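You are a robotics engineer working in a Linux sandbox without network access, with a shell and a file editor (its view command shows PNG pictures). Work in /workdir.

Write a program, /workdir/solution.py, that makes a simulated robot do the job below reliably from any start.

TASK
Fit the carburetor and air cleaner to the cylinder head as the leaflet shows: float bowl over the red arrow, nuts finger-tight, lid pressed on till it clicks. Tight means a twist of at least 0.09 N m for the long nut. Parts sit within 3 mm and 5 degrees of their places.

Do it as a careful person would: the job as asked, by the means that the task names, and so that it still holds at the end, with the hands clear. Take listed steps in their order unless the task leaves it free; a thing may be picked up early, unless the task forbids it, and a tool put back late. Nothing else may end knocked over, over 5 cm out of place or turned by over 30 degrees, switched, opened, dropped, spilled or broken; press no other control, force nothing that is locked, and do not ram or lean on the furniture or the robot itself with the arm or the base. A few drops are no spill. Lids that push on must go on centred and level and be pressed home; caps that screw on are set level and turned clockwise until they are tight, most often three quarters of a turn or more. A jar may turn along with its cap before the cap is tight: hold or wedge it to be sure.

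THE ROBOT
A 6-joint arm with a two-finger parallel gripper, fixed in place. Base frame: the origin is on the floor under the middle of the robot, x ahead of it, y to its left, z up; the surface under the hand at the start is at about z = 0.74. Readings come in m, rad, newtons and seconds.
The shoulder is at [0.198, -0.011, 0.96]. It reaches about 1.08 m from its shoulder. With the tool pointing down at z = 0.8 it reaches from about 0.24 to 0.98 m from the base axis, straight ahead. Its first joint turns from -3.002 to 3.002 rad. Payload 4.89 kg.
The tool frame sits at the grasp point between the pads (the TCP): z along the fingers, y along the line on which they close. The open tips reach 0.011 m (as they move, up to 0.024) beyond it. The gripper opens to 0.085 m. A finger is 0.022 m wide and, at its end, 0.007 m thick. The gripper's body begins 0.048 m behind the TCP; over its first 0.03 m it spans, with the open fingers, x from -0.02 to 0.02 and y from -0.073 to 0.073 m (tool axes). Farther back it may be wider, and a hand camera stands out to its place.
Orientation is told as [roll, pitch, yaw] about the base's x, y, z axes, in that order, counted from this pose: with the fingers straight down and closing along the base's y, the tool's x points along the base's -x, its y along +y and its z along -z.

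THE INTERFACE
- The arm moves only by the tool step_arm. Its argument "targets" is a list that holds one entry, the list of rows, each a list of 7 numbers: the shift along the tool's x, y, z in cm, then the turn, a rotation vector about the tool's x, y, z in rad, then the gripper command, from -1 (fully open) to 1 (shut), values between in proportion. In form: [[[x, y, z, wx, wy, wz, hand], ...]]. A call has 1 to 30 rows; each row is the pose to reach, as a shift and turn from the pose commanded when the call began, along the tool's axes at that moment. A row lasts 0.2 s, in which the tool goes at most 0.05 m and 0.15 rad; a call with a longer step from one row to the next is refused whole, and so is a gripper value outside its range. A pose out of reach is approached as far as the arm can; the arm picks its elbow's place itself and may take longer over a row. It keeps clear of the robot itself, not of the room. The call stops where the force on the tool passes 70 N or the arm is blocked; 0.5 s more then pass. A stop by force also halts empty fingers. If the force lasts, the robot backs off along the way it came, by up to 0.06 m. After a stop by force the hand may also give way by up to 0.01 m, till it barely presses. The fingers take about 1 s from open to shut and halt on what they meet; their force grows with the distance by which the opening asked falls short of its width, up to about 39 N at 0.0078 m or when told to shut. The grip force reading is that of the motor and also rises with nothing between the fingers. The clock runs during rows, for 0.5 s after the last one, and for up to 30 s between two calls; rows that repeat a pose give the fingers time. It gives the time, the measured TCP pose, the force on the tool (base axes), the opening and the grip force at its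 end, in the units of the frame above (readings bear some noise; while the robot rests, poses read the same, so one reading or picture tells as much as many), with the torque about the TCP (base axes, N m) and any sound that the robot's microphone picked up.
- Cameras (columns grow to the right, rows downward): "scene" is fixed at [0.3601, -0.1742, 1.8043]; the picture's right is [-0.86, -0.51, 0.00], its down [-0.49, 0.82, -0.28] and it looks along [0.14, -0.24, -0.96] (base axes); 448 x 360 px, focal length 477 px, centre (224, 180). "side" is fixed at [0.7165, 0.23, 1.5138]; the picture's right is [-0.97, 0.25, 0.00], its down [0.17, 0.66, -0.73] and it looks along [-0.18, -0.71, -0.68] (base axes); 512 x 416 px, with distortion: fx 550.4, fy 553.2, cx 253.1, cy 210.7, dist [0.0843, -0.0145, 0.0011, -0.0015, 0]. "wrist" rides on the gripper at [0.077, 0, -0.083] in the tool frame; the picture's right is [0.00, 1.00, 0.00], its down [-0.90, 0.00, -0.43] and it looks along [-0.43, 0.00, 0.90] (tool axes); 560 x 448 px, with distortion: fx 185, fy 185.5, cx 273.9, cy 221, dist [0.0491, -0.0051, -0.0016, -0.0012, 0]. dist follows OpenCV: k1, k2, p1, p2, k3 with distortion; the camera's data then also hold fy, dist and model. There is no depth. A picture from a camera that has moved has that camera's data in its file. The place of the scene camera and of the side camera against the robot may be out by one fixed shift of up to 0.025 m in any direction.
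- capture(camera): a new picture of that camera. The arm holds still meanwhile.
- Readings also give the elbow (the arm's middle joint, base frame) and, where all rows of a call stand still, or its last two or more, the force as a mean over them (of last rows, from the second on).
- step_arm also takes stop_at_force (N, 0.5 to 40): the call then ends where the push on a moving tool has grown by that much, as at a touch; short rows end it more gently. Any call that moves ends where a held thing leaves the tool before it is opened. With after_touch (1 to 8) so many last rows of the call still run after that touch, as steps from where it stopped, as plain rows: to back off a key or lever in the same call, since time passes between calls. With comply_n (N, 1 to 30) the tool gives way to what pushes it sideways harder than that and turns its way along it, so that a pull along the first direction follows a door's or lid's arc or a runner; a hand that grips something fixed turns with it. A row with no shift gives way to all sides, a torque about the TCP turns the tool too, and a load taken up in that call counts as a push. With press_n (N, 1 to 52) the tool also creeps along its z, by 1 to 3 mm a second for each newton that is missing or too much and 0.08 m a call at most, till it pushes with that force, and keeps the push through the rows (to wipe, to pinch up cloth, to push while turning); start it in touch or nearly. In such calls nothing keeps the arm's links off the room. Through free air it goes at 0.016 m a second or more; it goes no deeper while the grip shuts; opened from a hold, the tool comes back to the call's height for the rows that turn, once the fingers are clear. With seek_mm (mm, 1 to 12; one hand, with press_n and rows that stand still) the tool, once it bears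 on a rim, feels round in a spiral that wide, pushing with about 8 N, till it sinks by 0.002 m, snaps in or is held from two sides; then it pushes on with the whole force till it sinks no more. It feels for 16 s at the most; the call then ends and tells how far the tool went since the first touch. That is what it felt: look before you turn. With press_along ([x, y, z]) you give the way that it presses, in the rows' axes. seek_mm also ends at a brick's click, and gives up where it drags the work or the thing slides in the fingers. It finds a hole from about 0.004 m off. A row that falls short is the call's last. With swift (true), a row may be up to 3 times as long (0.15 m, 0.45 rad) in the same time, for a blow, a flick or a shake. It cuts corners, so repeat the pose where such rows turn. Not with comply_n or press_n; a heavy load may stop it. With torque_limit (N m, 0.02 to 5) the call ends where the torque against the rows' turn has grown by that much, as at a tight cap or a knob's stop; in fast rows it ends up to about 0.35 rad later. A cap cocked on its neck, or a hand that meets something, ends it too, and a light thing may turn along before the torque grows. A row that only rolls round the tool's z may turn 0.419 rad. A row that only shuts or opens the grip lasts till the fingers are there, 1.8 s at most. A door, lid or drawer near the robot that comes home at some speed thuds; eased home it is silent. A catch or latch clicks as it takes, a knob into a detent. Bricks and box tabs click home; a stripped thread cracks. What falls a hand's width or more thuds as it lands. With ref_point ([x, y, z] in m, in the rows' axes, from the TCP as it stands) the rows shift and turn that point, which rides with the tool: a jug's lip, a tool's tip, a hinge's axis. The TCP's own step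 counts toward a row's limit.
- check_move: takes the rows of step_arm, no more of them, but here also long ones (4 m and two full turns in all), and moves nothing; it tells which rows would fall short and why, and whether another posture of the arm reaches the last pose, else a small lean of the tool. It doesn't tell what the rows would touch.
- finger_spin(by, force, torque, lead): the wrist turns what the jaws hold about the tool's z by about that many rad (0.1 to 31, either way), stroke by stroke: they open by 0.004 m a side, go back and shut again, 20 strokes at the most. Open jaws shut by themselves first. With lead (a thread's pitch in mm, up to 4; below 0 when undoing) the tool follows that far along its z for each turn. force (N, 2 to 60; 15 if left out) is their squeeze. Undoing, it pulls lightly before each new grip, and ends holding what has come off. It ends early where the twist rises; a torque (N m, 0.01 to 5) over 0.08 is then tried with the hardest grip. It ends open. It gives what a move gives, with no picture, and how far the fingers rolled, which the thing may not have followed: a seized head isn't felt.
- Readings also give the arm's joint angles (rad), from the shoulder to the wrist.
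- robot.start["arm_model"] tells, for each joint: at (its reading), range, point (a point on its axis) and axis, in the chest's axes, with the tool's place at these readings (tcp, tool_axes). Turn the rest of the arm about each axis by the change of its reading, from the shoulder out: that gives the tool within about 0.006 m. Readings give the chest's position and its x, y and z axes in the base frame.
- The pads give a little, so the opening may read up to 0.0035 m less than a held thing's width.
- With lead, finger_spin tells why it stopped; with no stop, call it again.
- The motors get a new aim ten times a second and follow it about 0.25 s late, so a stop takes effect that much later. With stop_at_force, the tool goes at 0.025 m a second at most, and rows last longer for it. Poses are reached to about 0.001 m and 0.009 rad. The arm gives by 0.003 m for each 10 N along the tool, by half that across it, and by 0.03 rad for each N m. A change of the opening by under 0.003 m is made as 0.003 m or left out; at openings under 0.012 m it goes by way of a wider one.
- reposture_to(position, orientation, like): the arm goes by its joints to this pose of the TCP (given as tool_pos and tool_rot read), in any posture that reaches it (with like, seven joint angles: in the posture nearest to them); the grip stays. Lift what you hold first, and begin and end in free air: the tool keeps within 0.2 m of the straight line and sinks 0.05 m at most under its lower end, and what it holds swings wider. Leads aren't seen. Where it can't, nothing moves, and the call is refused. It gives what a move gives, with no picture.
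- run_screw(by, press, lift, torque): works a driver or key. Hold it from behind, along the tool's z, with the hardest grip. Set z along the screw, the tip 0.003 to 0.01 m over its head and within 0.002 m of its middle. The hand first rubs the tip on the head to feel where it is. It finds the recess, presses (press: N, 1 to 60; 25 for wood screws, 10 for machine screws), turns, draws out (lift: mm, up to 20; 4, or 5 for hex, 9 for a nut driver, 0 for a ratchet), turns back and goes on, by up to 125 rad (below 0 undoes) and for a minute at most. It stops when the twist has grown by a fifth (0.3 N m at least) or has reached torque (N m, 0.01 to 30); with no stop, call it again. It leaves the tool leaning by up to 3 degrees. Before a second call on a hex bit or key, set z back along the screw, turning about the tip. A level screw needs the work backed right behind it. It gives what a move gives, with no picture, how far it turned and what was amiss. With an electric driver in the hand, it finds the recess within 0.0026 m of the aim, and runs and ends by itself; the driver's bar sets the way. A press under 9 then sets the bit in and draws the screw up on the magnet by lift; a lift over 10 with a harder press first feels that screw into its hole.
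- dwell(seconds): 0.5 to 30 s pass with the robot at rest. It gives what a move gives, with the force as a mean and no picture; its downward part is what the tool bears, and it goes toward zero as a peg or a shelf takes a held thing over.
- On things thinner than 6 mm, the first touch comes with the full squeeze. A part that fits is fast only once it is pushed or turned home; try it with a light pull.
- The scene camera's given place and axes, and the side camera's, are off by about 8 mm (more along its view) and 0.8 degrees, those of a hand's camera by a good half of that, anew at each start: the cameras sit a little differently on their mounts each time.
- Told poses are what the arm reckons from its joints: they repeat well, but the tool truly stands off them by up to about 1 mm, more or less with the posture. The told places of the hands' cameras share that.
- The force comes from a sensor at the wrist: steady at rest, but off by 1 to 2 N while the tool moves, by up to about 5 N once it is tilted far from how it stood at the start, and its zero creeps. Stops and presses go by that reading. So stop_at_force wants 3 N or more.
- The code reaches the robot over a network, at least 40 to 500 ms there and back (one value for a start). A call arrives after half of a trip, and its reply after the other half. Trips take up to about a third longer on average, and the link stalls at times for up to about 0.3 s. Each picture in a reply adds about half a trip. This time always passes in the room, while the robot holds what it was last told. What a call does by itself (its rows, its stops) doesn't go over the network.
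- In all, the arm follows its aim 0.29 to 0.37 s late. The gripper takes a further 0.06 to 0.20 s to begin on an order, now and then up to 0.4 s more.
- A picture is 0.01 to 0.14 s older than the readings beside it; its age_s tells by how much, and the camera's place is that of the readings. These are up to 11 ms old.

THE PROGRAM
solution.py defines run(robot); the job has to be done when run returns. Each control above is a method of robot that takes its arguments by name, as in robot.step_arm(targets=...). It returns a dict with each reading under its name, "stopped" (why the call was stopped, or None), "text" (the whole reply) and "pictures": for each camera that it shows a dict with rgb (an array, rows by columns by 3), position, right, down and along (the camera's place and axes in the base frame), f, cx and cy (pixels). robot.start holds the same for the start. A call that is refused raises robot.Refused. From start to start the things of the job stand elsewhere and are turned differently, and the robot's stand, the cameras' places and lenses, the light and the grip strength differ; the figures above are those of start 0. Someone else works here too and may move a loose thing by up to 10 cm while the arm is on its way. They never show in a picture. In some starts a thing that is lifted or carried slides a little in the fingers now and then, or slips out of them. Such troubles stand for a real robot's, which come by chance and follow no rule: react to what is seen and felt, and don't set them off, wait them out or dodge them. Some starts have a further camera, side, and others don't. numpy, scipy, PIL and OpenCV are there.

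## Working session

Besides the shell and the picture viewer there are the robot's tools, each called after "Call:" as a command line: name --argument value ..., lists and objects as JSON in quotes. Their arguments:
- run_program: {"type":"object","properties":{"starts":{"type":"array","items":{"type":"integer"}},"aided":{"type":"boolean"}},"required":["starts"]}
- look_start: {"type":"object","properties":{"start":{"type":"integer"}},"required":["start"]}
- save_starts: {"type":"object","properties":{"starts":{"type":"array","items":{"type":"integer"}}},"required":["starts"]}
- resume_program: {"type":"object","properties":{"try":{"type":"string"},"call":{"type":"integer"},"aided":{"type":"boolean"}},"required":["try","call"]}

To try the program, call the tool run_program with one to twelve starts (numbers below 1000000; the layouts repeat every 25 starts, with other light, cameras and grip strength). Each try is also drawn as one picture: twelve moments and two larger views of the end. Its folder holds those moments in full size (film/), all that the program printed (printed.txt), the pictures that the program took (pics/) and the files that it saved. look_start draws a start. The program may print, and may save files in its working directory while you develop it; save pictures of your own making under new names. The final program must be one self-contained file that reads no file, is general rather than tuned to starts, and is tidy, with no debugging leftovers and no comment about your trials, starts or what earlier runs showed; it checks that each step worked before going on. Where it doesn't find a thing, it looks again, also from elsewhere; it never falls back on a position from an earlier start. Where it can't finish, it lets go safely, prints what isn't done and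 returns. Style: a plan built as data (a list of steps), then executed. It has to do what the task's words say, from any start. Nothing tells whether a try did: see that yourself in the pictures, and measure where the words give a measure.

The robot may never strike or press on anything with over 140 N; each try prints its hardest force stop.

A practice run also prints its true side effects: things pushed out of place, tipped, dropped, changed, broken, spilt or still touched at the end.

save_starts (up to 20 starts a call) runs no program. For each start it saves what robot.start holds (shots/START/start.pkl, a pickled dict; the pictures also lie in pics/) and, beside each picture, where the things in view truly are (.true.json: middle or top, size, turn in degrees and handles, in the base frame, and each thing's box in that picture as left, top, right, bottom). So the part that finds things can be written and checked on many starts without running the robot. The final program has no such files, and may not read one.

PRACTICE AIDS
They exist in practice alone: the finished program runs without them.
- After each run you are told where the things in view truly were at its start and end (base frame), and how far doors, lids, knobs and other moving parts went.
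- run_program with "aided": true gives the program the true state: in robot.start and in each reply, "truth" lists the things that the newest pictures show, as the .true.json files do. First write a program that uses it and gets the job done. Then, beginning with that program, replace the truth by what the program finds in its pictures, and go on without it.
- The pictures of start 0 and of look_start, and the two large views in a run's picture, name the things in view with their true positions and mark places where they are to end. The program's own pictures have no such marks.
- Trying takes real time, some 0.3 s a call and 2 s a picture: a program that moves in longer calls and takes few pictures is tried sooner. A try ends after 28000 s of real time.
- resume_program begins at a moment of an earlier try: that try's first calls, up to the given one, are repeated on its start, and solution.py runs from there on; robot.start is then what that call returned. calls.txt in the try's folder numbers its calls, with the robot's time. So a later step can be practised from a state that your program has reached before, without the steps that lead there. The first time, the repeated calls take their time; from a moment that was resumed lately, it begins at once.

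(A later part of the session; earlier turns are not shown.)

```bash
cd /workdir && cat src/d_find.py src/e_arm.py
```

```text
# ---------------------------------------------------------------- finding and fitting

# How far a guess may be off, along and about x, y and z.
LYING = np.array([0.01, 0.01, 0.0005, 0.002, 0.002, 0.2])
LOOSE = np.array([0.01, 0.01, 0.008, 0.15, 0.15, 0.2])
STACKED = np.array([0.002, 0.002, 0.001, 0.03, 0.03, 0.05])
LEVEL = np.array([0.002, 0.002, 0.0005, 0.002, 0.002, 0.05])
SLIDING = np.array([0.001, 0.0001, 0.001, 0.001, 0.05, 0.001])


def tint(log_colours):
    red, green, blue = np.moveaxis(log_colours, -1, 0)
    return np.stack([(red + green + blue) / 3, red - green, blue - green], -1)


def bench_colour(views, middle, z):
    sheet = Sheet(middle, 0.2, 0.3, 0.004, bearing(middle))
    laid = [sheet.lay(view, z) for view in views]
    return np.median(np.concatenate([tint(colours[sharp > 0]) for colours, sharp in laid]), 0)


def colours_at(points, views, bench):
    """The median tint of each point that is in view."""
    seen = np.full((len(views), len(points), 3), np.nan)
    for row, view in zip(seen, views):
        pixels = view.project(points)
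        row[view.sees(pixels)] = (tint(view.sample(view.log, pixels)) - bench)[view.sees(pixels)]
    return np.nanmedian(seen[:, np.isfinite(seen[..., 0]).any(0)], 0) if np.isfinite(seen).any() else seen[0, :0]


def colour_match(model, pose, views, bench):
    """From 0 to 1: how well the pictures show the model's colours on what faces up at this pose."""
    marks, hues = {}, {}
    for surface in model.patches:
        points = surface.points[surface.normals @ pose.R[2] > 0.6]
        points = points[~model.edges.hidden(points, pose.R[2])]
        seen = colours_at(pose(points), views, bench) if len(points) else []
        if len(seen) > 2:
            middle, spread = COLOURS[surface.colour]
            off_hue = np.median(seen, 0)[1:] - hues.setdefault(surface.colour, np.median(seen, 0)[1:])
            marks.setdefault(surface.colour, []).extend(
                1 / (1 + np.sum(((seen - middle) / spread) ** 4, 1) + (np.linalg.norm(off_hue) / 0.1) ** 4))
    return float(np.prod([np.mean(mark) for mark in marks.values()]) ** (1 / len(marks))) if marks else 0.0


def edge_field(views, sheet, z):
    """Edge directions (as doubled angles) on the plane at height z, averaged over the pictures."""
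    total, weight = 0.0, 0.0
    for view in views:
        colours, sharpness = sheet.lay(view, z)
        colours = cv2.GaussianBlur(tint(colours) * np.float32([1, 1.5, 1.5]), (0, 0), 0.7)
        slope = cv2.Sobel(colours, -1, 1, 0, scale=1 / 8) + 1j * cv2.Sobel(colours, -1, 0, 1, scale=1 / 8)
        total = total + sharpness ** 2 * np.sum(slope ** 2, -1) / (np.sum(np.abs(slope) ** 2, -1) + 0.04 ** 2)
        weight = weight + sharpness ** 2
    return total / (weight + 0.02)


def peaks(score, count, apart):
    """The cells (column, row) of the highest local maxima."""
    rows, columns = np.nonzero((score >= cv2.dilate(score, np.ones((apart, apart)))) & (score > 0))
    order = np.argsort(-score[rows, columns])[:count]
    return np.column_stack([columns[order], rows[order]])


def layers(model, lie):
    """The level edges that show from above when the model lies so, in the fullest bands of height."""
    up = lie.R[2]
    points, along, _ = model.edges.seen_from(10 * up)
    keep = np.abs(along @ up) < 0.7
    for aside in (*lie.R[:2], *-lie.R[:2]):
        keep &= ~model.edges.hidden(points, unit(up + 0.4 * aside), 0.0015)
    points, along = lie(points[keep]), along[keep] @ lie.R.T
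    found, total = [], len(points)
    while len(found) < 4 and len(points) > 0.12 * total:
        near = np.abs(points[:, 2] - points[:, 2:]) < 0.004
        band = near[near.sum(1).argmax()]
        found.append((points[band], np.arctan2(along[band, 1], along[band, 0])))
        points, along = points[~band], along[~band]
    return found


def search(model, lie, views, sheet, z, bench, count, avoid=()):
    """Poses on the sheet at which the model, lying so on a surface at height z, is like the pictures: (score, pose)."""
    bands = layers(model, lie)
    total = sum(len(points) for points, _ in bands)
    span = max(np.linalg.norm(points[:, :2], axis=1).max() for points, _ in bands) / sheet.step
    half = int(span) + 2
    fields = [edge_field(views, sheet, z + points[:, 2].mean()) for points, _ in bands]
    planes = [[cv2.GaussianBlur(part.astype(np.float32), (0, 0), 0.7) for part in (field.real, field.imag)]
              for field in fields]
    sweep = np.pi if model.symmetric and abs(lie.R[2, 2]) > 0.999 else 2 * np.pi
    best, best_angle = np.zeros((2,) + fields[0].shape, np.float32)
    for angle in np.linspace(0, sweep, int(sweep * span / 1.8) + 1, endpoint=False):
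        score = 0
        for (points, directions), pair in zip(bands, planes):
            cells = np.round(points @ turn_z(angle).T / sheet.step).astype(int) + half
            for plane, wave in zip(pair, (np.cos, np.sin)):
                kernel = np.zeros((2 * half + 1, 2 * half + 1), np.float32)
                np.add.at(kernel, (cells[:, 1], cells[:, 0]), -wave(2 * (directions + angle)) / total)
                score = score + cv2.filter2D(plane, -1, kernel, borderType=cv2.BORDER_CONSTANT)
        best_angle[score > best] = angle
        best = np.maximum(best, score)
    for piece in avoid:
        best *= piece.distance(sheet.point(sheet.cells, z + 0.006)) > 0
    found = []
    for (column, row), flip in product(peaks(best, count, 9), (0.0, np.pi)[:2 - model.symmetric]):
        pose = Pose.flat(sheet.point([column, row], z), sheet.frame.yaw + best_angle[row, column] + flip) @ lie
        found.append((float(best[row, column]) * (0.1 + 0.9 * colour_match(model, pose, views, bench)), pose))
    return sorted(found, key=lambda entry: -entry[0])


def nearest_edges(edges, pose, view, reach):
    """For each edge point in view: where the picture shows an edge within `reach` pixels, and how clearly."""
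    points, along, outward = edges.seen_from(pose.inverse()(view.camera.p))
    pixels = view.project(pose(points))
    across = unit(view.project(pose(points + along * 1e-4)) - pixels)[:, ::-1] * [1, -1]
    across *= np.where(np.sum(across * (view.project(pose(points + outward * 1e-4)) - pixels), 1) < 0, -1, 1)[:, None]
    offsets = np.arange(-reach - 1, reach + 1.01, 0.5)
    path = pixels[:, None] + across[:, None] * offsets[:, None]
    sideways = across[:, None, ::-1] * [0.7, -0.7]
    profile = sum(view.sample(view.soft, path + k * sideways) for k in (-1, 0, 1)) / 3
    slope = np.linalg.norm(profile[:, 2:] - profile[:, :-2], axis=2)
    before, here, after = slope[:, :-2], slope[:, 1:-1], slope[:, 2:]
    merit = here / (here + 0.1) * ((here >= before) & (here > after)) / (1 + (offsets[2:-2] / reach) ** 2)
    pick = np.arange(len(points)), merit.argmax(1)
    bow = np.minimum(before[pick] - 2 * here[pick] + after[pick], -1e-6)
    shift = offsets[2:-2][pick[1]] + np.clip(0.25 * (before[pick] - after[pick]) / bow, -0.25, 0.25)
    clarity = (merit[pick] > 0) * here[pick] ** 2 / (here[pick] ** 2 + 0.04 ** 2)
    shown = view.sees(pixels)
    return points[shown], (pixels + across * shift[:, None])[shown], across[shown], clarity[shown]


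def fit(edges, guess, views, slack, axes=np.eye(3)):
    """Lays the edges on the pictures.  Gives the pose, and the share of the edges that the pictures show there."""
    def posed(x):
        return Pose(guess.p + axes @ x[:3], turn(axes @ x[3:6]) @ guess.R)

    slack = np.r_[slack, 0.3]           # the last unknown is how much blur widens the thing, in pixels
    state, share = np.zeros(7), 0.0
    for reach in (4, 3, 2, 1.5, 1.5):
        found = [(view, *nearest_edges(edges, posed(state), view, reach)) for view in views]
        clarity = np.concatenate([entry[4] for entry in found])
        if len(clarity) < 20:
            return guess, 0.0

        def gaps(x):
            pose = posed(x)
            return np.concatenate([np.sum((view.project(pose(points)) - pixels) * across, 1) + x[6]
                                   for view, points, pixels, across, _ in found])

        for _ in range(3):
            gap = gaps(state)
            nudges = np.diag([1e-5] * 7)
            slopes = np.column_stack([gaps(state + nudge) - gap for nudge in nudges]) / 1e-5 * slack
            weight = clarity / (1 + (gap / (0.3 * reach)) ** 2) ** 2
            state += slack * np.linalg.solve(slopes.T @ (slopes * weight[:, None]) + np.eye(7),
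                                             -slopes.T @ (gap * weight) - state / slack)
        share = float(np.mean(clarity * (np.abs(gaps(state)) < 0.8)))
    return posed(state), share


@dataclass
class Sighting:
    pose: Pose
    like: float                 # from 0 to 1: how much the pictures look like the model there
    weight: float               # grows with the edges that this explains, too


def sighting(model, guess, views, bench, slack):
    pose, share = fit(model.edges, guess, views, slack)
    like = share * np.sqrt(colour_match(model, pose, views, bench))
    shown = sum(len(model.edges.seen_from(pose.inverse()(view.camera.p))[0]) for view in views)
    return Sighting(pose, like, like * np.sqrt(shown))


def traced(edges, pose, view, frame):
    """The edges just where this picture shows them, told in `frame`."""
    points, pixels, across, clarity = nearest_edges(edges, pose, view, 2)
    depth = view.camera.inverse()(pose(points))[:, 2:]
    here, along, outward = ((frame.inverse() @ view.camera)(view.rays(pixels + step) * depth)[clarity > 0.3]
                            for step in (0, across[:, ::-1] * [1, -1], across))
    return Edges.of(here / MM, unit(along - here), unit(outward - here))


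def best_fit(edges, guess, offsets, views, slack, margin, axes=np.eye(3)):
    """The best of the fits that begin at these offsets from the guess.  One that ends far off must win by `margin`."""
    fits = [fit(edges, guess @ offset, views, slack, axes) for offset in offsets]
    return max(fits, key=lambda entry: entry[1] - margin * (not entry[0].near(guess, 0.002, 1.0)))


def bright_specks(views, sheet, z):
    """Small bright grey spots, such as a nut makes from afar, the clearest first."""
    laid = [sheet.lay(view, z) for view in views]
    weight = sum(sharpness ** 2 for _, sharpness in laid)
    shine = sum(tint(colours) @ np.float32([0.5, -1.2, 1.0]) * sharpness ** 2 for colours, sharpness in laid)
    shine = cv2.GaussianBlur(shine / (weight + 1e-6), (0, 0), 1.6)
    ring = cv2.circle(np.zeros((25, 25), np.uint8), (12, 12), 9, 1, 2)
    return sheet.point(peaks((shine - cv2.dilate(shine, ring)) * (weight > 0.01), 12, 9), z)


# ---------------------------------------------------------------- the arm

SHOULDER = np.array([0.06, 0.0, 0.96])
UPPER_ARM, FOREARM = 0.425, 0.392
FULL_OPENING = 0.085


def posture(tool):
    """The arm at a tool pose: its first joint's angle, its last joint's, and the corners of its wrist from the hand up."""
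    wrist = tool.p - 0.242 * tool.R[:, 2]
    swing = bearing(wrist - SHOULDER) - np.arcsin(0.134 / max(np.hypot(*(wrist - SHOULDER)[:2]), 0.135))
    beside = heading(swing + np.pi / 2)
    ahead = unit(np.cross(tool.R[:, 2], beside))
    roll = np.arctan2(np.cross(-ahead, tool.R[:, 0]) @ tool.R[:, 2], -ahead @ tool.R[:, 0])
    return swing, roll, (wrist, wrist - 0.1 * ahead, wrist - 0.1 * ahead - 0.127 * beside)


def arm_balls(tool):
    """Balls (x, y, z, radius) that fill the wrist and the forearm."""
    swing, _, (wrist, corner, forearm_end) = posture(tool)
    span = np.linalg.norm(forearm_end - SHOULDER)
    bend = np.arccos(np.clip((FOREARM ** 2 + span ** 2 - UPPER_ARM ** 2) / (2 * FOREARM * span), -1, 1))
    elbow = forearm_end + turn(heading(swing + np.pi / 2) * bend) @ unit(SHOULDER - forearm_end) * FOREARM
    joints = np.column_stack([[wrist, (wrist + corner) / 2, corner, (corner + forearm_end) / 2, forearm_end],
                              [0.058, 0.048, 0.058, 0.048, 0.058]])
    return np.vstack([joints, np.linspace([*forearm_end, 0.043], [*elbow, 0.072], 17)])


def reachable(tool, span=0.815):
    _, roll, (wrist, _, forearm_end) = posture(tool)
    return (np.hypot(*(wrist - SHOULDER)[:2]) > 0.21 and 0.24 < np.linalg.norm(forearm_end - SHOULDER) < span
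            and abs(roll) < 2.98)


def strain(tool):
    """A cost for postures near the limits of the arm."""
    _, roll, (_, _, forearm_end) = posture(tool)
    span = np.linalg.norm(forearm_end - SHOULDER)
    return 0.02 * abs(roll) + float(np.interp(span, [0.24, 0.42, 0.78, 0.808, 0.815], [0.36, 0, 0, 0.06, 0.5]))


def lean_and_twist(tool):
    """Splits the tool's orientation into a turn about the vertical and a lean that follows it."""
    lean = unit(np.cross(-UP, tool.R[:, 2])) * lean_of(tool)
    return lean, bearing((turn(-lean) @ tool.R @ DOWN_AXES)[:, 0])


def way(start, goal, pace):
    """Poses along the straight line, turning the way round that the last joint allows."""
    (lean_a, twist_a), (lean_b, twist_b) = lean_and_twist(start), lean_and_twist(goal)
    (swing_a, roll_a, _), (swing_b, roll_b, _) = posture(start), posture(goal)
    twist = (swing_b - swing_a) - (roll_b - roll_a)
    twist += wrap(twist_b - twist_a - twist)
    angle = abs(twist) + np.linalg.norm(lean_b - lean_a)
    count = int(max(np.linalg.norm(goal.p - start.p) / pace, angle / 0.14) + 0.999) or 1
    return [Pose(start.p + share * (goal.p - start.p),
                 turn(lean_a + share * (lean_b - lean_a)) @ turn_z(twist_a + share * twist) @ DOWN_AXES)
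            for share in np.arange(1, count + 1) / count]


class Hand:
    """The robot's controls, in terms of poses in the base frame as the hand camera's data tell it."""

    def __init__(self, robot):
        self.robot = robot
        self.fix = np.zeros(6)
        self.asked = FULL_OPENING
        self.carrying = False
        self.offsets = [np.zeros(3)]        # from the tool's readings to the camera's data
        self.note(robot.start)
        self.mount = Pose(CAMERA_IN_TOOL, self.pose.R.T @ told_place(robot.start["pictures"]["wrist"]).R)

    def note(self, reply, aim=None):
        """Takes in the readings.  Rows count from the pose last commanded, so that is followed up as `aim`."""
        self.reply = reply
        axes = Rotation.from_euler("xyz", reply["tool_rot"]).as_matrix() @ DOWN_AXES
        self.aim = self.pose = Pose(reply["tool_pos"] + np.median(self.offsets[-9:], 0), axes)
        if aim and not reply["stopped"] and aim.near(self.pose, 0.003, 0.03):
            error = aim.inverse() @ self.pose
            self.aim = aim @ Pose(error.p / 4, turn(turn_of(error.R) / 4))
        self.opening = reply["grip_width"]
        self.gripping = reply["finger_force"] > 1.5

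    def follow(self, poses, **options):
        steps = [self.aim.inverse() @ pose for pose in poses]
        rows = [[*map(float, 100 * step.p), *map(float, turn_of(step.R)), float(1 - 2 * self.asked / FULL_OPENING)]
                for step in steps]
        self.note(self.robot.step_arm(targets=[rows], **options), poses[-1])

    def move(self, goal, pace=0.045, touch=None):
        """Goes straight to the goal, by `pace` in each row.  Tells whether a touch stopped it."""
        options = {"stop_at_force": touch} if touch else {}
        for _ in range(len(way(self.aim, goal, pace)) // 20 + 3):
            poses = way(self.aim, goal, pace)[:20]
            self.follow(poses + poses[-1:] * (3 if pace > 0.003 else 0), **options)
            why = self.reply["stopped"] or ""
            if "left the tool" in why:
                if self.carrying:
                    raise Trouble("it slipped in the fingers")
            elif why and touch:
                return True
            elif why:
                raise Trouble("the arm met something")
            elif self.pose.near(goal, 0.003, 0.03):
                return False
        raise Trouble("the arm fell short of a pose")

    def creep(self, goal, touch=4):
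        """Comes down on the goal in short steps, so that a touch stays light.  Tells whether there was one."""
        for rise in np.arange(self.pose.p[2] - goal.p[2] - 0.002, 0.001, -0.002).tolist() + [0.0]:
            if self.move(goal.shifted(UP * rise), 0.0011, touch):
                return True
        return False

    def rise(self, by):
        self.move(self.aim.shifted(UP * by), 0.012)

    def grip(self, opening):
        self.asked = float(np.clip(opening, 0, FULL_OPENING))
        self.follow([self.aim] * 7)

    def look(self):
        picture = self.robot.capture(camera="wrist")["pictures"]["wrist"]
        self.pose = told_place(picture) @ self.mount.inverse()
        self.offsets.append(self.pose.p - self.reply["tool_pos"])
        return View(picture, self.fix, self.pose, self.opening)
```

```bash
cd /workdir && cat src/f_plan.py
```

```text
# ---------------------------------------------------------------- room to move

def finger_balls(opening):
    """Balls (x, y, z, radius) that fill the fingers, in the tool frame."""
    gap, tip = opening / 2 / MM, tip_reach(opening) / MM
    return MM * np.array([(x, side * (gap + radius), tip - back, radius) for side in (-1, 1)
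                          for back, radius in ((3.5, 3.7), (11, 4.2), (20, 5), (31, 7))
                          for x in (radius - 11, 0, 11 - radius)])


def body_balls(opening):
    gap, tip = opening / 2 / MM, tip_reach(opening) / MM
    knuckles = [(x, side * y, z, radius) for side in (-1, 1) for x in (-7, 7)
                for y, z, radius in ((gap + 11, tip - 46, 12), (gap / 2 + 30, -42, 13), (58, -62, 14), (20, -62, 14))]
    trunk = [(0, 0, z, 40) for z in (-92, -130, -170, -205)]
    return MM * np.array(knuckles + trunk + [(82, 0, -94, 21), (55, 0, -110, 20), (-46, 0, -66, 18), (-46, 0, -88, 18)])


def clearance(tool, opening, blocks, floor, held=None):
    """The least distance of arm, hand and held points from the blocks; of all but the fingers from the floor."""
    arm, body, fingers = arm_balls(tool), body_balls(opening), finger_balls(opening)
    carried = np.zeros((0, 3)) if held is None else tool(held)
    centres = np.vstack([arm[:, :3], tool(body[:, :3]), tool(fingers[:, :3]), carried])
    radii = np.concatenate([arm[:, 3], body[:, 3], fingers[:, 3], np.zeros(len(carried))])
    over_floor = (centres[:, 2] - radii - floor)[:len(arm) + len(body)].min()
    return min([over_floor] + [(piece.distance(centres) - radii).min() for piece in blocks])


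def route(start, goal, room):
    """Waypoints up, across and down, as low and as far out as reach and `room(pose)` allow."""
    def raised(pose, z, pull):
        return Pose(at_height(pose.p, max(z, pose.p[2])) - heading(bearing(pose.p - SHOULDER)) * pull, pose.R)

    best, best_room = None, -np.inf
    for z, pull_a, pull_b in product((0.0, 0.86, 0.92, 0.97, 1.02, 1.08), (0, 0.04, 0.1, 0.2), (0, 0.04, 0.1, 0.2)):
        stops = [start, raised(start, z, pull_a), raised(goal, z, pull_b), goal]
        if not (reachable(stops[1]) and reachable(stops[2])) or (z == 0 and not start.near(goal, 0.05, 0.5)):
            continue
        poses = [pose for a, b in zip(stops, stops[1:]) for pose in way(a, b, 0.02)]
        if all(reachable(pose) for pose in poses if not pose.near(start, 0.01, 0.1)):
            least = min(room(pose) - min(0.025, 0.2 * pose.gap_to(start)[0], 0.2 * pose.gap_to(goal)[0]) for pose in poses)
            if least > best_room:
                best, best_room = stops[1:], least
            if least > 0:
                break
    if best_room < -0.008:
        raise Trouble("there is no clear way for the arm")
    return best


@dataclass
class Grasp:
    tool: Pose                  # in the part's frame
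    width: float
    fits: bool
    cost: float
    opening: float = FULL_OPENING


def grasps(model, floor, far):
    """All ways to hold a part that keep the fingers above `floor`, the plainest first.

    The hand may lean about the line on which it closes; for a far part, that line may slope as well.
    """
    leans, slopes = (np.arange(-60, 61, 2.5), np.arange(-25, 26, 2.5)) if far else (np.arange(-60, 61, 7.5), [0])
    found = []
    for pinch, side, lean, slope in product(model.pinches, (-1, 1), np.radians(leans), np.radians(slopes)):
        yaw = np.radians(pinch.across) + side * np.pi / 2
        axes = turn(heading(yaw) * slope) @ tool_axes(yaw, lean)
        width = MM * pinch.width / np.cos(slope)
        touch = MM * np.array(pinch.touch) - UP * width / 2 * abs(np.sin(slope))
        cover = min(MM * pinch.touch[2] - max(MM * pinch.floor, floor), 0.006 if slope else 1)
        sine, cosine = abs(np.sin(lean)), np.cos(lean)
        inward = min(0.011, cover / (2 * sine + 1e-9))
        on_pad = [np.sign(lean) * (0.011 - inward), 0, tip_reach(width) - (cover - inward * sine) / cosine]
        if slope and touch[2] - cover - (width / 2 + 0.012) * abs(np.sin(slope)) < floor:
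            continue
        cost = pinch.cost + lean ** 2 + 0.1 * (lean > 0) + 3 * abs(slope) + 0.5 * bool(slope)
        found += [Grasp(Pose(touch - axes @ on_pad, axes), width, pinch.fits and not slope, cost + extra, width + gap)
                  for gap, extra in ((0.014, 0), (0.008, 0.05), (0.005, 0.3))]
    return sorted(found, key=lambda grasp: grasp.cost)


def viewpoints(point, distance, swing, slant):
    """Tool poses from which the hand camera has the point in clear view, the nearest to the wish first."""
    sight = np.array([-np.sin(0.25), 0, np.cos(0.25)])
    leans = sorted((0, 0.2, 0.4, 0.6), key=lambda lean: abs(lean - slant))
    for farther, lean, share in product((0, 0.05, 0.1, 0.18), leans, (1, 0.5, 0)):
        axes = tool_axes(bearing(point - SHOULDER) + share * swing, lean)
        yield Pose(point - axes @ (CAMERA_IN_TOOL + (distance + farther) * sight), axes)
```

```bash
cd /workdir && cat src/g_job.py
```

```text
# ---------------------------------------------------------------- the plan

@dataclass(eq=False)
class Step:
    model: Model
    seat: float                 # mm over the bench: where its underside comes to rest when set on
    entry: float                # mm: where its underside meets the studs or the lip that guide it
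    x: float = 0.0              # mm along the studs
    on_base: bool = False       # guided by the air cleaner base, not by the studs
    finish: str = ""            # what is done once it is set on


PLAN = [
    Step(PORT_GASKET, PORT_Z, STUD_TIP_Z),
    Step(INSULATOR, 65.5, STUD_TIP_Z),
    Step(CARB_GASKET, 79.5, STUD_TIP_Z),
    Step(CARBURETOR, 81, STUD_TIP_Z),
    Step(SPACER, 133, STUD_TIP_Z),
    Step(BASE, 137, STUD_TIP_Z),
    Step(NUT, 147, STUD_TIP_Z, x=-STUD_X, finish="tighten"),
    Step(NUT, 147, STUD_TIP_Z, x=STUD_X, finish="tighten"),
    Step(FILTER, 141, 149, on_base=True),
    Step(FOAM, 169, 174, on_base=True),
    Step(LID, 142.5, 149, on_base=True, finish="press"),
]
BASE_STEP = PLAN[5]
FLOOR_Z = 141                   # mm: the floor of the base, on which the nuts and the lid end
HOVER = 0.045
LIKE = 0.33                     # a likeness above this counts as found
NUT_TORQUE = 0.16
TRIES = 4
FEELING = 0.9 * MM * np.array([(x, y, 0) for x, y in ((0, 0), (0, 0), (1, 0), (-1, 0), (0, 1), (0, -1), (1, 1), (-1, -1),
                                                      (1, -1), (-1, 1), (2, 0), (-2, 0), (0, 2), (0, -2))])
SLIDES = [Pose(MM * np.array([x, 0, z]), turn([0, angle, 0]))
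          for x, z, angle in product((0, -4, 4, -8, 8), (0, 4, 8), (0, -0.15, 0.15, -0.3, 0.3))]
MISFITS = [Pose(MM * np.array([x, y, z]), turn([roll, pitch, 0])) for x, y, z, roll, pitch in
           [(x, y, 0, 0, 0) for x, y in product((0, -5, 5, -10, 10), (0, -5, 5))]
           + [(0, 0, 4, roll, pitch) for roll, pitch in ((0.16, 0), (-0.16, 0), (0, 0.07), (0, -0.07))]
           + [(0, 0, z, 0, 0) for z in (4, 8, 12, 16)]]
NUT_MISFITS = [NUT_LYING @ Pose.flat(UP * z * MM, yaw) @ end @ NUT_LYING.inverse()
               for z, yaw, end in product((0, 3, 6), (0, -0.35, 0.35), (Pose.flat((0, 0, 0), 0), NUT_ON_HEAD))]


@dataclass
class Hold:
    """A part in the fingers."""
    step: Step
    grasp: Grasp
    pads: Pose                  # in the tool frame: where the pads met the part; it goes along if the part slides
    part: Pose                  # in the frame `pads`
    outline: Edges              # in the frame `pads`: what the hand camera saw of the part when it was gripped

    @property
    def pose(self):
        return self.pads @ self.part


# ---------------------------------------------------------------- the job

class Job:
    def __init__(self, robot):
        self.hand = Hand(robot)
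        scene = robot.start["pictures"]["scene"]
        along = np.array(scene["along"])
        self.middle = scene["position"] + along * (BENCH_Z - scene["position"][2]) / along[2]
        self.z = BENCH_Z
        self.bench = None       # its colour
        self.head = None
        self.base = None        # the air cleaner base's pose under the nuts
        self.fixed = []         # blocks of what stays in place
        self.places = {}        # step: where its part was last seen
        self.done = []
        self.hold = None
        self.tried = []         # tool poses at which the fingers did not get their part
        self.overview = []
        self.area = None        # the outline of the bench's part that the job's things stood on

    # ---- moving

    def blocks(self, without=None):
        return self.fixed + [piece.at(pose) for step, pose in self.places.items() if step is not without
                             for piece in step.model.bulk]

    def room(self, tool, opening, blocks, rise=HOVER):
        """The least clearance on the way straight down to this pose; none if it is out of reach."""
        if not (reachable(tool) and reachable(tool.shifted(UP * rise))):
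            return 0.0
        least = np.inf
        for z in (0, 0.025, 0.05, 0.075, 0.1):
            if least > 0:
                least = min(least, clearance(tool.shifted(UP * z), opening, blocks, self.z + 0.006))
        return least

    def travel(self, goal, opening=None):
        hand = self.hand
        step = self.hold and self.hold.step
        blocks, points = self.blocks(step), self.hold.pose(step.model.points) if step else None
        widest = max(hand.opening, opening or 0)
        stops = route(hand.pose, goal, lambda tool: clearance(tool, widest, blocks, self.z, points))
        for stop in stops:
            if not hand.pose.near(stop, 0.002, 0.02):
                hand.move(stop, 0.03 if step else 0.045)
            hand.asked = opening or hand.asked

    def view(self, point, distance, swing=0.0, slant=0.0):
        blocks = self.blocks()
        for tool in viewpoints(point, distance, swing, slant):
            if reachable(tool, 0.805) and clearance(tool, FULL_OPENING, blocks, self.z) > 0.012:
                self.travel(tool, FULL_OPENING)
                return self.hand.look()
        raise Trouble("there is no place to look from")

    # ---- looking

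    def sweep(self, radius, z, offsets, swing=0.0):
        """Pictures from a row of places across the bench."""
        ahead, views = bearing(self.middle), []
        for offset in offsets:
            tool = Pose(heading(ahead) * radius + heading(ahead + np.pi / 2) * offset + UP * z, tool_axes(ahead + swing))
            if reachable(tool, 0.805) and clearance(tool, FULL_OPENING, self.blocks(), self.z) > 0.012:
                self.travel(tool, FULL_OPENING)
                views.append(self.hand.look())
        return views

    def whole_bench(self):
        return Sheet(self.middle + heading(bearing(self.middle)) * 0.04, 0.42, 0.7, 0.002, bearing(self.middle))

    def survey(self):
        """Calibrates the hand camera, and finds the head, the leaflet and the parts."""
        hand, ahead = self.hand, bearing(self.middle)
        radius = np.clip(np.hypot(*self.middle[:2]), 0.6, 0.72)
        views = self.sweep(radius, 1.04, (-0.36, -0.18, 0, 0.18, 0.36))
        spot = heading(ahead) * (radius - 0.1) + UP * BENCH_Z
        for swing, lean, height in ((1.45, 0, 0.3), (0, -0.5, 0.34), (-1.45, 0, 0.3), (0, 0.3, 0.3)):
            axes = tool_axes(ahead + swing, lean)
            sight = axes @ [-np.sin(0.3), 0, np.cos(0.3)]
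            place = spot + sight * height / sight[2] - axes @ CAMERA_IN_TOOL
            self.travel(Pose(at_height(place, max(place[2], 0.97)), axes))
            views.append(hand.look())
        hand.fix, self.z = calibrate(views[1:4] + views[5:], spot + heading(ahead) * 0.1)
        for view in views:
            view.correct(hand.fix)
        self.overview, self.bench = views, bench_colour(views[:5], self.middle, self.z)
        sheet = self.whole_bench()
        self.head = self.spot(HEAD, views, sheet)
        if self.head is None:
            self.head = self.spot(HEAD, self.sweep(radius - 0.15, 1.04, (0.4, 0.13, -0.13, -0.4), 0.8), sheet)
        if self.head is None:
            raise Trouble("the cylinder head was not found")
        self.fixed = [piece.at(self.head) for piece in HEAD.bulk]
        for score, pose in search(LEAFLET, views, sheet, self.z, self.bench, 3)[:2]:
            if score > 0.4 and pose.R[:, 1] @ heading(ahead) > 0:
                self.fixed += [piece.at(pose) for piece in LEAFLET.bulk]
        for step in sorted(PLAN, key=lambda step: step.model is NUT):
            for guess in self.locate(step, views, sheet)[:1]:
                self.places[step] = guess
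        self.fixed += [STAND.at(pose) for step, pose in self.places.items() if step.model.rest]
        self.area = cv2.convexHull(np.float32([pose.p[:2] for pose in (self.head, *self.places.values())]))
        close = [self.view(self.head(UP * STUD_TIP_Z * MM), 0.14, swing) for swing in (-1.4, 1.4, 0)]
        self.head, like = likeness(HEAD, self.head, close, self.bench, LYING)
        if like < LIKE:
            raise Trouble("the cylinder head could not be measured")

    def spot(self, model, views, sheet, avoid=()):
        """The pose of the model on the sheet, or None."""
        found = [(0.0, None)]
        for rest in {model.rest, 0.0}:
            guesses = search(model, views, sheet, self.z + rest, self.bench, 30, avoid)
            found += [likeness(model, guess.shifted(guess.R[:, 0] * shift), views, self.bench, LYING)[::-1]
                      for _, guess in guesses[:4] for shift in ((0, -0.003, 0.003) if model is NUT else (0,))]
        like, pose = max(found, key=lambda entry: entry[0])
        return pose if like > (LIKE if len(views) < 4 else LIKE / 2) else None

    def locate(self, step, views, sheet):
        """Where on the sheet the step's part may be, as well as pictures from afar can tell, the likeliest first."""
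        taken = self.blocks(step)
        if step.model is NUT:
            return [Pose.flat(at_height(speck, self.z), 0) for speck in bright_specks(views, sheet, self.z + 0.009)
                    if np.hypot(*(speck - SHOULDER)[:2]) < 1.0 and all(piece.distance(speck) > 0.008 for piece in taken)][:4]
        pose = self.spot(step.model, views, sheet, self.fixed[:len(HEAD.bulk)])
        return [pose] if pose else []

    def look_closely(self, step, around, radius, swings):
        """Looks for the step's part round a point, and notes its pose."""
        try:
            views = [self.view(at_height(around, self.z), 0.13 + radius, swing) for swing in swings]
        except Trouble:
            return False
        others = [piece.at(pose) for other, pose in self.places.items() if other is not step for piece in other.model.bulk]
        sheet = Sheet(around, radius + 0.07, radius + 0.07, 0.001)
        pose = self.spot(step.model, views, sheet, others + self.fixed[:len(HEAD.bulk)])
        if pose is not None:
            self.places[step] = pose
        return pose is not None

    def find(self, step):
        """Looks where the part was last seen, then round about, then all over the bench."""
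        swings = (-1.5, 1.5, 0) if step.model is NUT else (0,)

        def guesses():
            if step in self.places:
                around = self.places[step].p
                yield around
                if self.look_closely(step, around, 0.1, (-1.2, 0, 1.2)):
                    yield self.places[step].p
            for radius, z, swing in ((0.72, 0.98, 0.0), (0.5, 0.98, 0.0), (0.62, 1.04, 1.2)):
                views = self.sweep(radius, z, np.arange(-0.54, 0.55, 0.18), swing)
                yield from (pose.p for pose in self.locate(step, views, self.whole_bench()))

        if not any(self.look_closely(step, guess, 0.02, swings) for guess in guesses()):
            raise Trouble("it was not found")

    def measure_hold(self):
        """Looks whether the part has slid in the fingers, and gives its pose in the tool frame."""
        hold, hand = self.hold, self.hand
        views = [hand.look()]
        pads, share = fit(hold.outline, hand.pose @ hold.pads, views, SLIDING)
        if share < 0.6:
            pads, share = best_fit(hold.outline, hand.pose @ hold.pads, SLIDES, views, SLIDING, 0.2)
        if share < 0.3 or not hand.gripping:
            raise Trouble("it is not seen in the fingers")
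        hold.pads = hand.pose.inverse() @ pads
        return hold.pose

    # ---- choosing

    def seat(self, step, z=None):
        frame = Pose.flat(at_height(self.base.p, self.head.p[2]), self.base.yaw) if step.on_base else self.head
        return frame @ Pose.flat(MM * np.array([step.x, 0, z or step.seat]), 0)

    def goals(self, step):
        """The poses in which the part is in its place."""
        if step.model is NUT:
            return [self.seat(step) @ Pose.flat((0, 0, 0), yaw) @ NUT_LYING.inverse() for yaw in np.arange(24) * np.pi / 12]
        return [self.seat(step), self.seat(step) @ HALF_TURN][:1 + step.model.symmetric]

    def release_pose(self, step, goal, held):
        """As low as the hand can bring the part, before its fingers meet the stack or its palm the studs."""
        tool, fingers = goal @ held.inverse(), finger_balls(self.hand.opening)
        lowest = (tool(fingers[:, :3])[:, 2] - fingers[:, 3]).min()
        stack = self.head.p[2] + MM * (FLOOR_Z if step.finish else step.seat)
        return tool.shifted(UP * max(0, stack + 0.0007 - lowest, self.head.p[2] + MM * (STUD_TIP_Z - 30) - tool.p[2]))

    def best_goal(self, step, held, opening):
        """The cost and the pose of the best way to set on a part that is held like this, or None."""
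        blocks, found = self.blocks(step), []
        for goal in self.goals(step):
            tool = self.release_pose(step, goal, held)
            rise = (goal @ held.inverse()).p[2] + MM * (self.clear_height(step) - step.seat) - tool.p[2]
            if (lean_of(tool) < (1.3 if step.model is NUT else 0.56)
                    and self.room(tool.shifted(UP * 0.002), opening, blocks, rise) > 0.001):
                found.append((0.4 * lean_of(tool) ** 2 + strain(tool), goal))
        return min(found, key=lambda entry: entry[0], default=None)

    def clear_height(self, step):
        """In mm: the height at which the part's underside passes over all that is on the head."""
        tops = [self.places[other](other.model.points)[:, 2].max() for other in self.done]
        return max([STUD_TIP_Z] + [(top - self.head.p[2]) / MM for top in tops]) + 12

    def choose(self, step, pose, must_fit=False, far=False):
        """The best grasp on the part at this pose: one that can set it on, else one that can move it."""
        blocks, best = self.blocks(step), (np.inf, None)
        for grasp in grasps(step.model, self.z + 0.0006 - pose.p[2], far):
            if grasp.cost > best[0]:
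                break
            tool = pose @ grasp.tool
            room = self.room(tool, grasp.opening, blocks) if grasp.fits or not must_fit else 0.0
            if room > (0.012 if must_fit else 0.001):
                goal = grasp.fits and self.best_goal(step, grasp.tool.inverse(), grasp.opening)
                if goal or not must_fit:
                    cost = (grasp.cost + (goal[0] if goal else 2.0) + strain(tool) + 150 * max(0, 0.005 - room)
                            + sum(tool.near(other, 0.003, 0.05) for other in self.tried))
                    best = min(best, (cost, replace(grasp, fits=bool(goal), cost=cost)), key=lambda entry: entry[0])
        return best[1]

    def free_place(self, step, held):
        """A bare place on the bench where the part can be set down, and taken well from there."""
        here, blocks = self.hand.pose @ held, self.blocks(step)
        points = Sheet(self.middle, 0.5, 0.5, 0.03)
        points = points.point(points.cells, self.z).reshape(-1, 3)
        size = np.linalg.norm(step.model.points[:, :2], axis=1).max() + 0.02
        for point in points[np.argsort(np.linalg.norm(points - here.p, axis=1))]:
            if (not 0.4 < np.hypot(*(point - SHOULDER)[:2]) < 0.84
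                    or cv2.pointPolygonTest(self.area, tuple(map(float, point[:2])), True) < -0.03
                    or any(piece.distance(point) < size for piece in blocks)):
                continue
            disc = Sheet(point, size, size, 0.008)
            colours = colours_at(disc.point(disc.cells, self.z).reshape(-1, 3), self.overview, self.bench)
            if not len(colours) or np.mean(np.any(np.abs(colours) > (0.55, 0.16, 0.16), 1)) > 0.03:
                continue
            for turned in sorted(np.radians(np.arange(-180, 180, 30)), key=abs):
                pose = Pose.flat(point, here.yaw + turned)
                if self.room(pose @ held.inverse(), self.hold.grasp.opening, blocks) > 0.004:
                    grasp = self.choose(step, pose, must_fit=True)
                    if grasp and grasp.cost < (0.95 if step.model is NUT else 0.15):
                        return pose
        raise Trouble("there is no free place to set it down")

    # ---- handling

    def still_there(self, step, distance, angle):
        """Looks at the part from where the hand is, and tells whether it lies as it was noted."""
        before = self.places[step]
        pose, like = likeness(step.model, before, [self.hand.look()], self.bench, LYING)
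        if like > LIKE:
            self.places[step] = pose
        return like > LIKE and pose.near(before, distance, angle)

    def take(self, step):
        hand, model = self.hand, step.model
        if step not in self.places or self.places[step].p[2] < self.head.p[2] + MM * PORT_Z / 2:
            self.find(step)
        grasp = self.choose(step, self.places[step]) or self.choose(step, self.places[step], far=True)
        if grasp is None:
            raise Trouble("it cannot be reached")
        self.travel((self.places[step] @ grasp.tool).shifted(UP * HOVER), grasp.opening)
        if not self.still_there(step, 0.006, 0.15):
            raise Trouble("it is no longer where it was seen")
        tool = self.places[step] @ grasp.tool
        self.tried.append(tool)
        touched = hand.move(tool.shifted(UP * 0.006), 0.004, touch=5) or hand.creep(tool)
        if (touched and hand.pose.p[2] > tool.p[2] + 0.002) or not self.still_there(step, 0.003, 0.1):
            raise Trouble("it is no longer where it was seen")
        hand.grip(grasp.width - model.squeeze)
        if not hand.gripping:
            hand.grip(grasp.opening)
            raise Trouble("the fingers missed it")
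        self.tried.clear()
        view, pads = hand.look(), Pose.flat(UP * (tip_reach(hand.opening) - 0.004), 0)
        held = grasp.tool.inverse().shifted(hand.pose.inverse()(self.places[step](grasp.tool.p)) * [1, 0, 1])
        edges = model.edges.narrowed(hand.opening / grasp.width) if model.soft else model.edges
        outline = traced(edges, hand.pose @ held, view, hand.pose @ pads)
        self.hold, hand.carrying = Hold(step, grasp, pads, pads.inverse() @ held, outline), True
        hand.rise(HOVER)
        self.measure_hold()

    def let_go(self):
        hand, hold = self.hand, self.hold
        self.places[hold.step] = hand.pose @ hold.pose
        self.hold, hand.carrying = None, False
        hand.grip(hold.grasp.width + 0.011)

    def set_down(self, step):
        """Puts the held part on a free place of the bench."""
        hand = self.hand
        tool = self.free_place(step, self.hold.pose) @ self.hold.pose.inverse()
        self.travel(tool.shifted(UP * HOVER))
        if not hand.move(tool.shifted(UP * 0.005), 0.003, touch=4):
            hand.creep(tool.shifted(-UP * 0.001), touch=3)
        self.let_go()
        hand.rise(HOVER)

    def set_on(self, step):
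        """Brings the held part over its place, feels it onto its guides, lowers it and lets go."""
        hand = self.hand
        choice = self.best_goal(step, self.hold.pose, self.hold.grasp.opening)
        if choice is None:
            raise Trouble("it sits badly in the fingers")
        goal = choice[1]

        def tool_at(z, aside=0.0):
            return goal.shifted(UP * MM * (z - step.seat) + aside) @ self.hold.pose.inverse()

        self.travel(tool_at(self.clear_height(step)))
        for aside in FEELING @ self.head.R.T:
            self.measure_hold()
            above = tool_at(step.entry + 8, aside)
            hand.move(above.shifted(UP * max(0, hand.aim.p[2] - above.p[2])))
            touched = hand.move(above, 0.002, touch=4) or hand.creep(tool_at(step.entry - 3, aside))
            if not touched or hand.pose.p[2] < tool_at(step.entry - 2).p[2]:
                break
            hand.move(tool_at(self.clear_height(step), aside), 0.005)
        else:
            raise Trouble("it does not go on")
        self.lower(step, goal.shifted(aside))
        self.let_go()
        hand.rise(max(0.03, self.head.p[2] + MM * (self.clear_height(step) + 30) - hand.pose.p[2]))

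    def lower(self, step, goal):
        """Slides the held part down its guides, and eases it sideways where it catches."""
        hand = self.hand
        for aside in 0.6 * FEELING @ self.head.R.T:
            lowest = self.release_pose(step, goal.shifted(aside), self.hold.pose)
            height = hand.aim.p[2] - lowest.p[2]
            hand.move(lowest.shifted(UP * height), 0.002, touch=8)
            if height < 0.006 or not hand.move(lowest.shifted(UP * 0.004), 0.002, touch=5):
                hand.creep(lowest)
            held = self.measure_hold() if step.on_base else self.hold.pose      # a long part tips on the lip unfelt
            if hand.pose.p[2] < self.release_pose(step, goal, held).p[2] + 0.002:
                return
            hand.rise(0.003)

    def seated(self, step, z):
        """Looks whether the part is in its place with its underside at height z (mm), and notes its pose."""
        model, released = step.model, self.places[step]
        expected = min(self.goals(step), key=lambda goal: goal.gap_to(released)[1]).shifted(UP * MM * (z - step.seat))
        self.places[step] = expected
        edges = model.top if model is FILTER else model.edges       # the lip of the base hides the filter's foot
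        offsets = (NUT_MISFITS if model is NUT else MISFITS) + [expected.inverse() @ released]
        upright = NUT_LYING if model is NUT else Pose.flat((0, 0, 0), 0)
        top, found = at_height(expected.p, expected(model.points)[:, 2].max()), None
        for swings in ((-0.9, 0.9), (1.5, 0, -1.5)):
            views = [self.view(top, 0.15, swing, 0.4) for swing in swings]
            pose, share = best_fit(edges, expected, offsets, views, STACKED, 0.06)
            if share * np.sqrt(colour_match(model, pose, views, self.bench)) < LIKE:
                continue
            self.places[step] = found = pose
            error = (expected @ upright).inverse() @ pose @ upright
            straight = error.tilt < 0.15 if model is NUT else error.tilt < 0.05 and abs(error.yaw) < 0.07
            if straight and np.hypot(*error.p[:2]) < 0.002 and abs(error.p[2]) < 0.0022:
                if model is NUT:
                    self.base = fit(BASE.edges, self.base or self.seat(BASE_STEP), views, LEVEL)[0]
                return True
        self.places[step] = found or Pose.flat(at_height(expected.p, self.z), 0)
        return False

    def tighten(self, step):
        hand = self.hand
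        nut = self.places[step] @ NUT_LYING
        ahead = bearing(nut.p - SHOULDER)
        tool = Pose(self.seat(step)(UP * (0.008 + tip_reach(0.012))), tool_axes(ahead + wrap(nut.yaw - ahead, np.pi / 3)))
        self.travel(tool.shifted(UP * 0.025), 0.024)
        hand.move(tool.shifted(UP * 0.008), 0.004, touch=5)
        hand.creep(tool)
        for _ in range(6):
            hand.note(hand.robot.finger_spin(by=31, torque=NUT_TORQUE, lead=1.0))
            hand.asked = hand.opening
            if "twist" in hand.reply["text"]:
                break
        else:
            raise Trouble("it does not get tight")
        hand.grip(0.024)
        hand.rise(0.035)

    def press(self, step):
        hand = self.hand
        top = self.places[step](UP * step.model.points[:, 2].max())
        tool = Pose(top + UP * tip_reach(0.03), tool_axes(self.head.yaw + np.pi / 2))
        self.travel(tool.shifted(UP * 0.02), 0.03)
        hand.move(tool.shifted(-UP * 0.008), 0.001, touch=4)
        for force in (20, 35, 50, 52):
            hand.follow([hand.aim] * 10, press_n=force)
            if "heard" in hand.reply["text"]:
                break
        else:
            hand.rise(0.04)
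            raise Trouble("it does not click")
        hand.rise(0.04)

    def carry_out(self, step):
        """One go at a step.  A part that cannot be set on as it is held is only brought to a better place."""
        self.take(step)
        if not self.hold.grasp.fits:
            self.set_down(step)
            return False
        self.set_on(step)
        if not self.seated(step, step.seat):
            raise Trouble("it is not in its place")
        return True

    def finish(self, step):
        for _ in range(TRIES):
            try:
                getattr(self, step.finish)(step)
                if self.seated(step, FLOOR_Z):
                    return
            except Trouble as trouble:
                print(f"{step.model.name}: {trouble}")
                self.recover(step)
        raise Trouble(f"the {step.model.name} did not go home")

    def recover(self, step):
        """Gets the hand empty and clear."""
        hand = self.hand
        if self.hold and hand.gripping:
            try:
                self.set_down(step)
                return
            except Trouble as trouble:
                print(f"{step.model.name}: {trouble}")
        if self.hold:
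            self.let_go()
            self.places[step] = Pose.flat(at_height(self.places[step].p, self.z), 0)
        hand.rise(HOVER)

    def run(self):
        self.survey()
        for step in PLAN:
            for _ in range(TRIES):
                try:
                    if self.carry_out(step):
                        break
                except Trouble as trouble:
                    print(f"{step.model.name}: {trouble}")
                    self.recover(step)
            else:
                raise Trouble(f"the {step.model.name} could not be fitted")
            if step.finish:
                self.finish(step)
            self.done.append(step)
            print(f"{step.model.name}: fitted")


def run(robot):
    job = Job(robot)
    try:
        job.run()
    except Trouble as trouble:
        print(f"Stopped: {trouble}.  Not done: {', '.join(step.model.name for step in PLAN if step not in job.done)}.")
```

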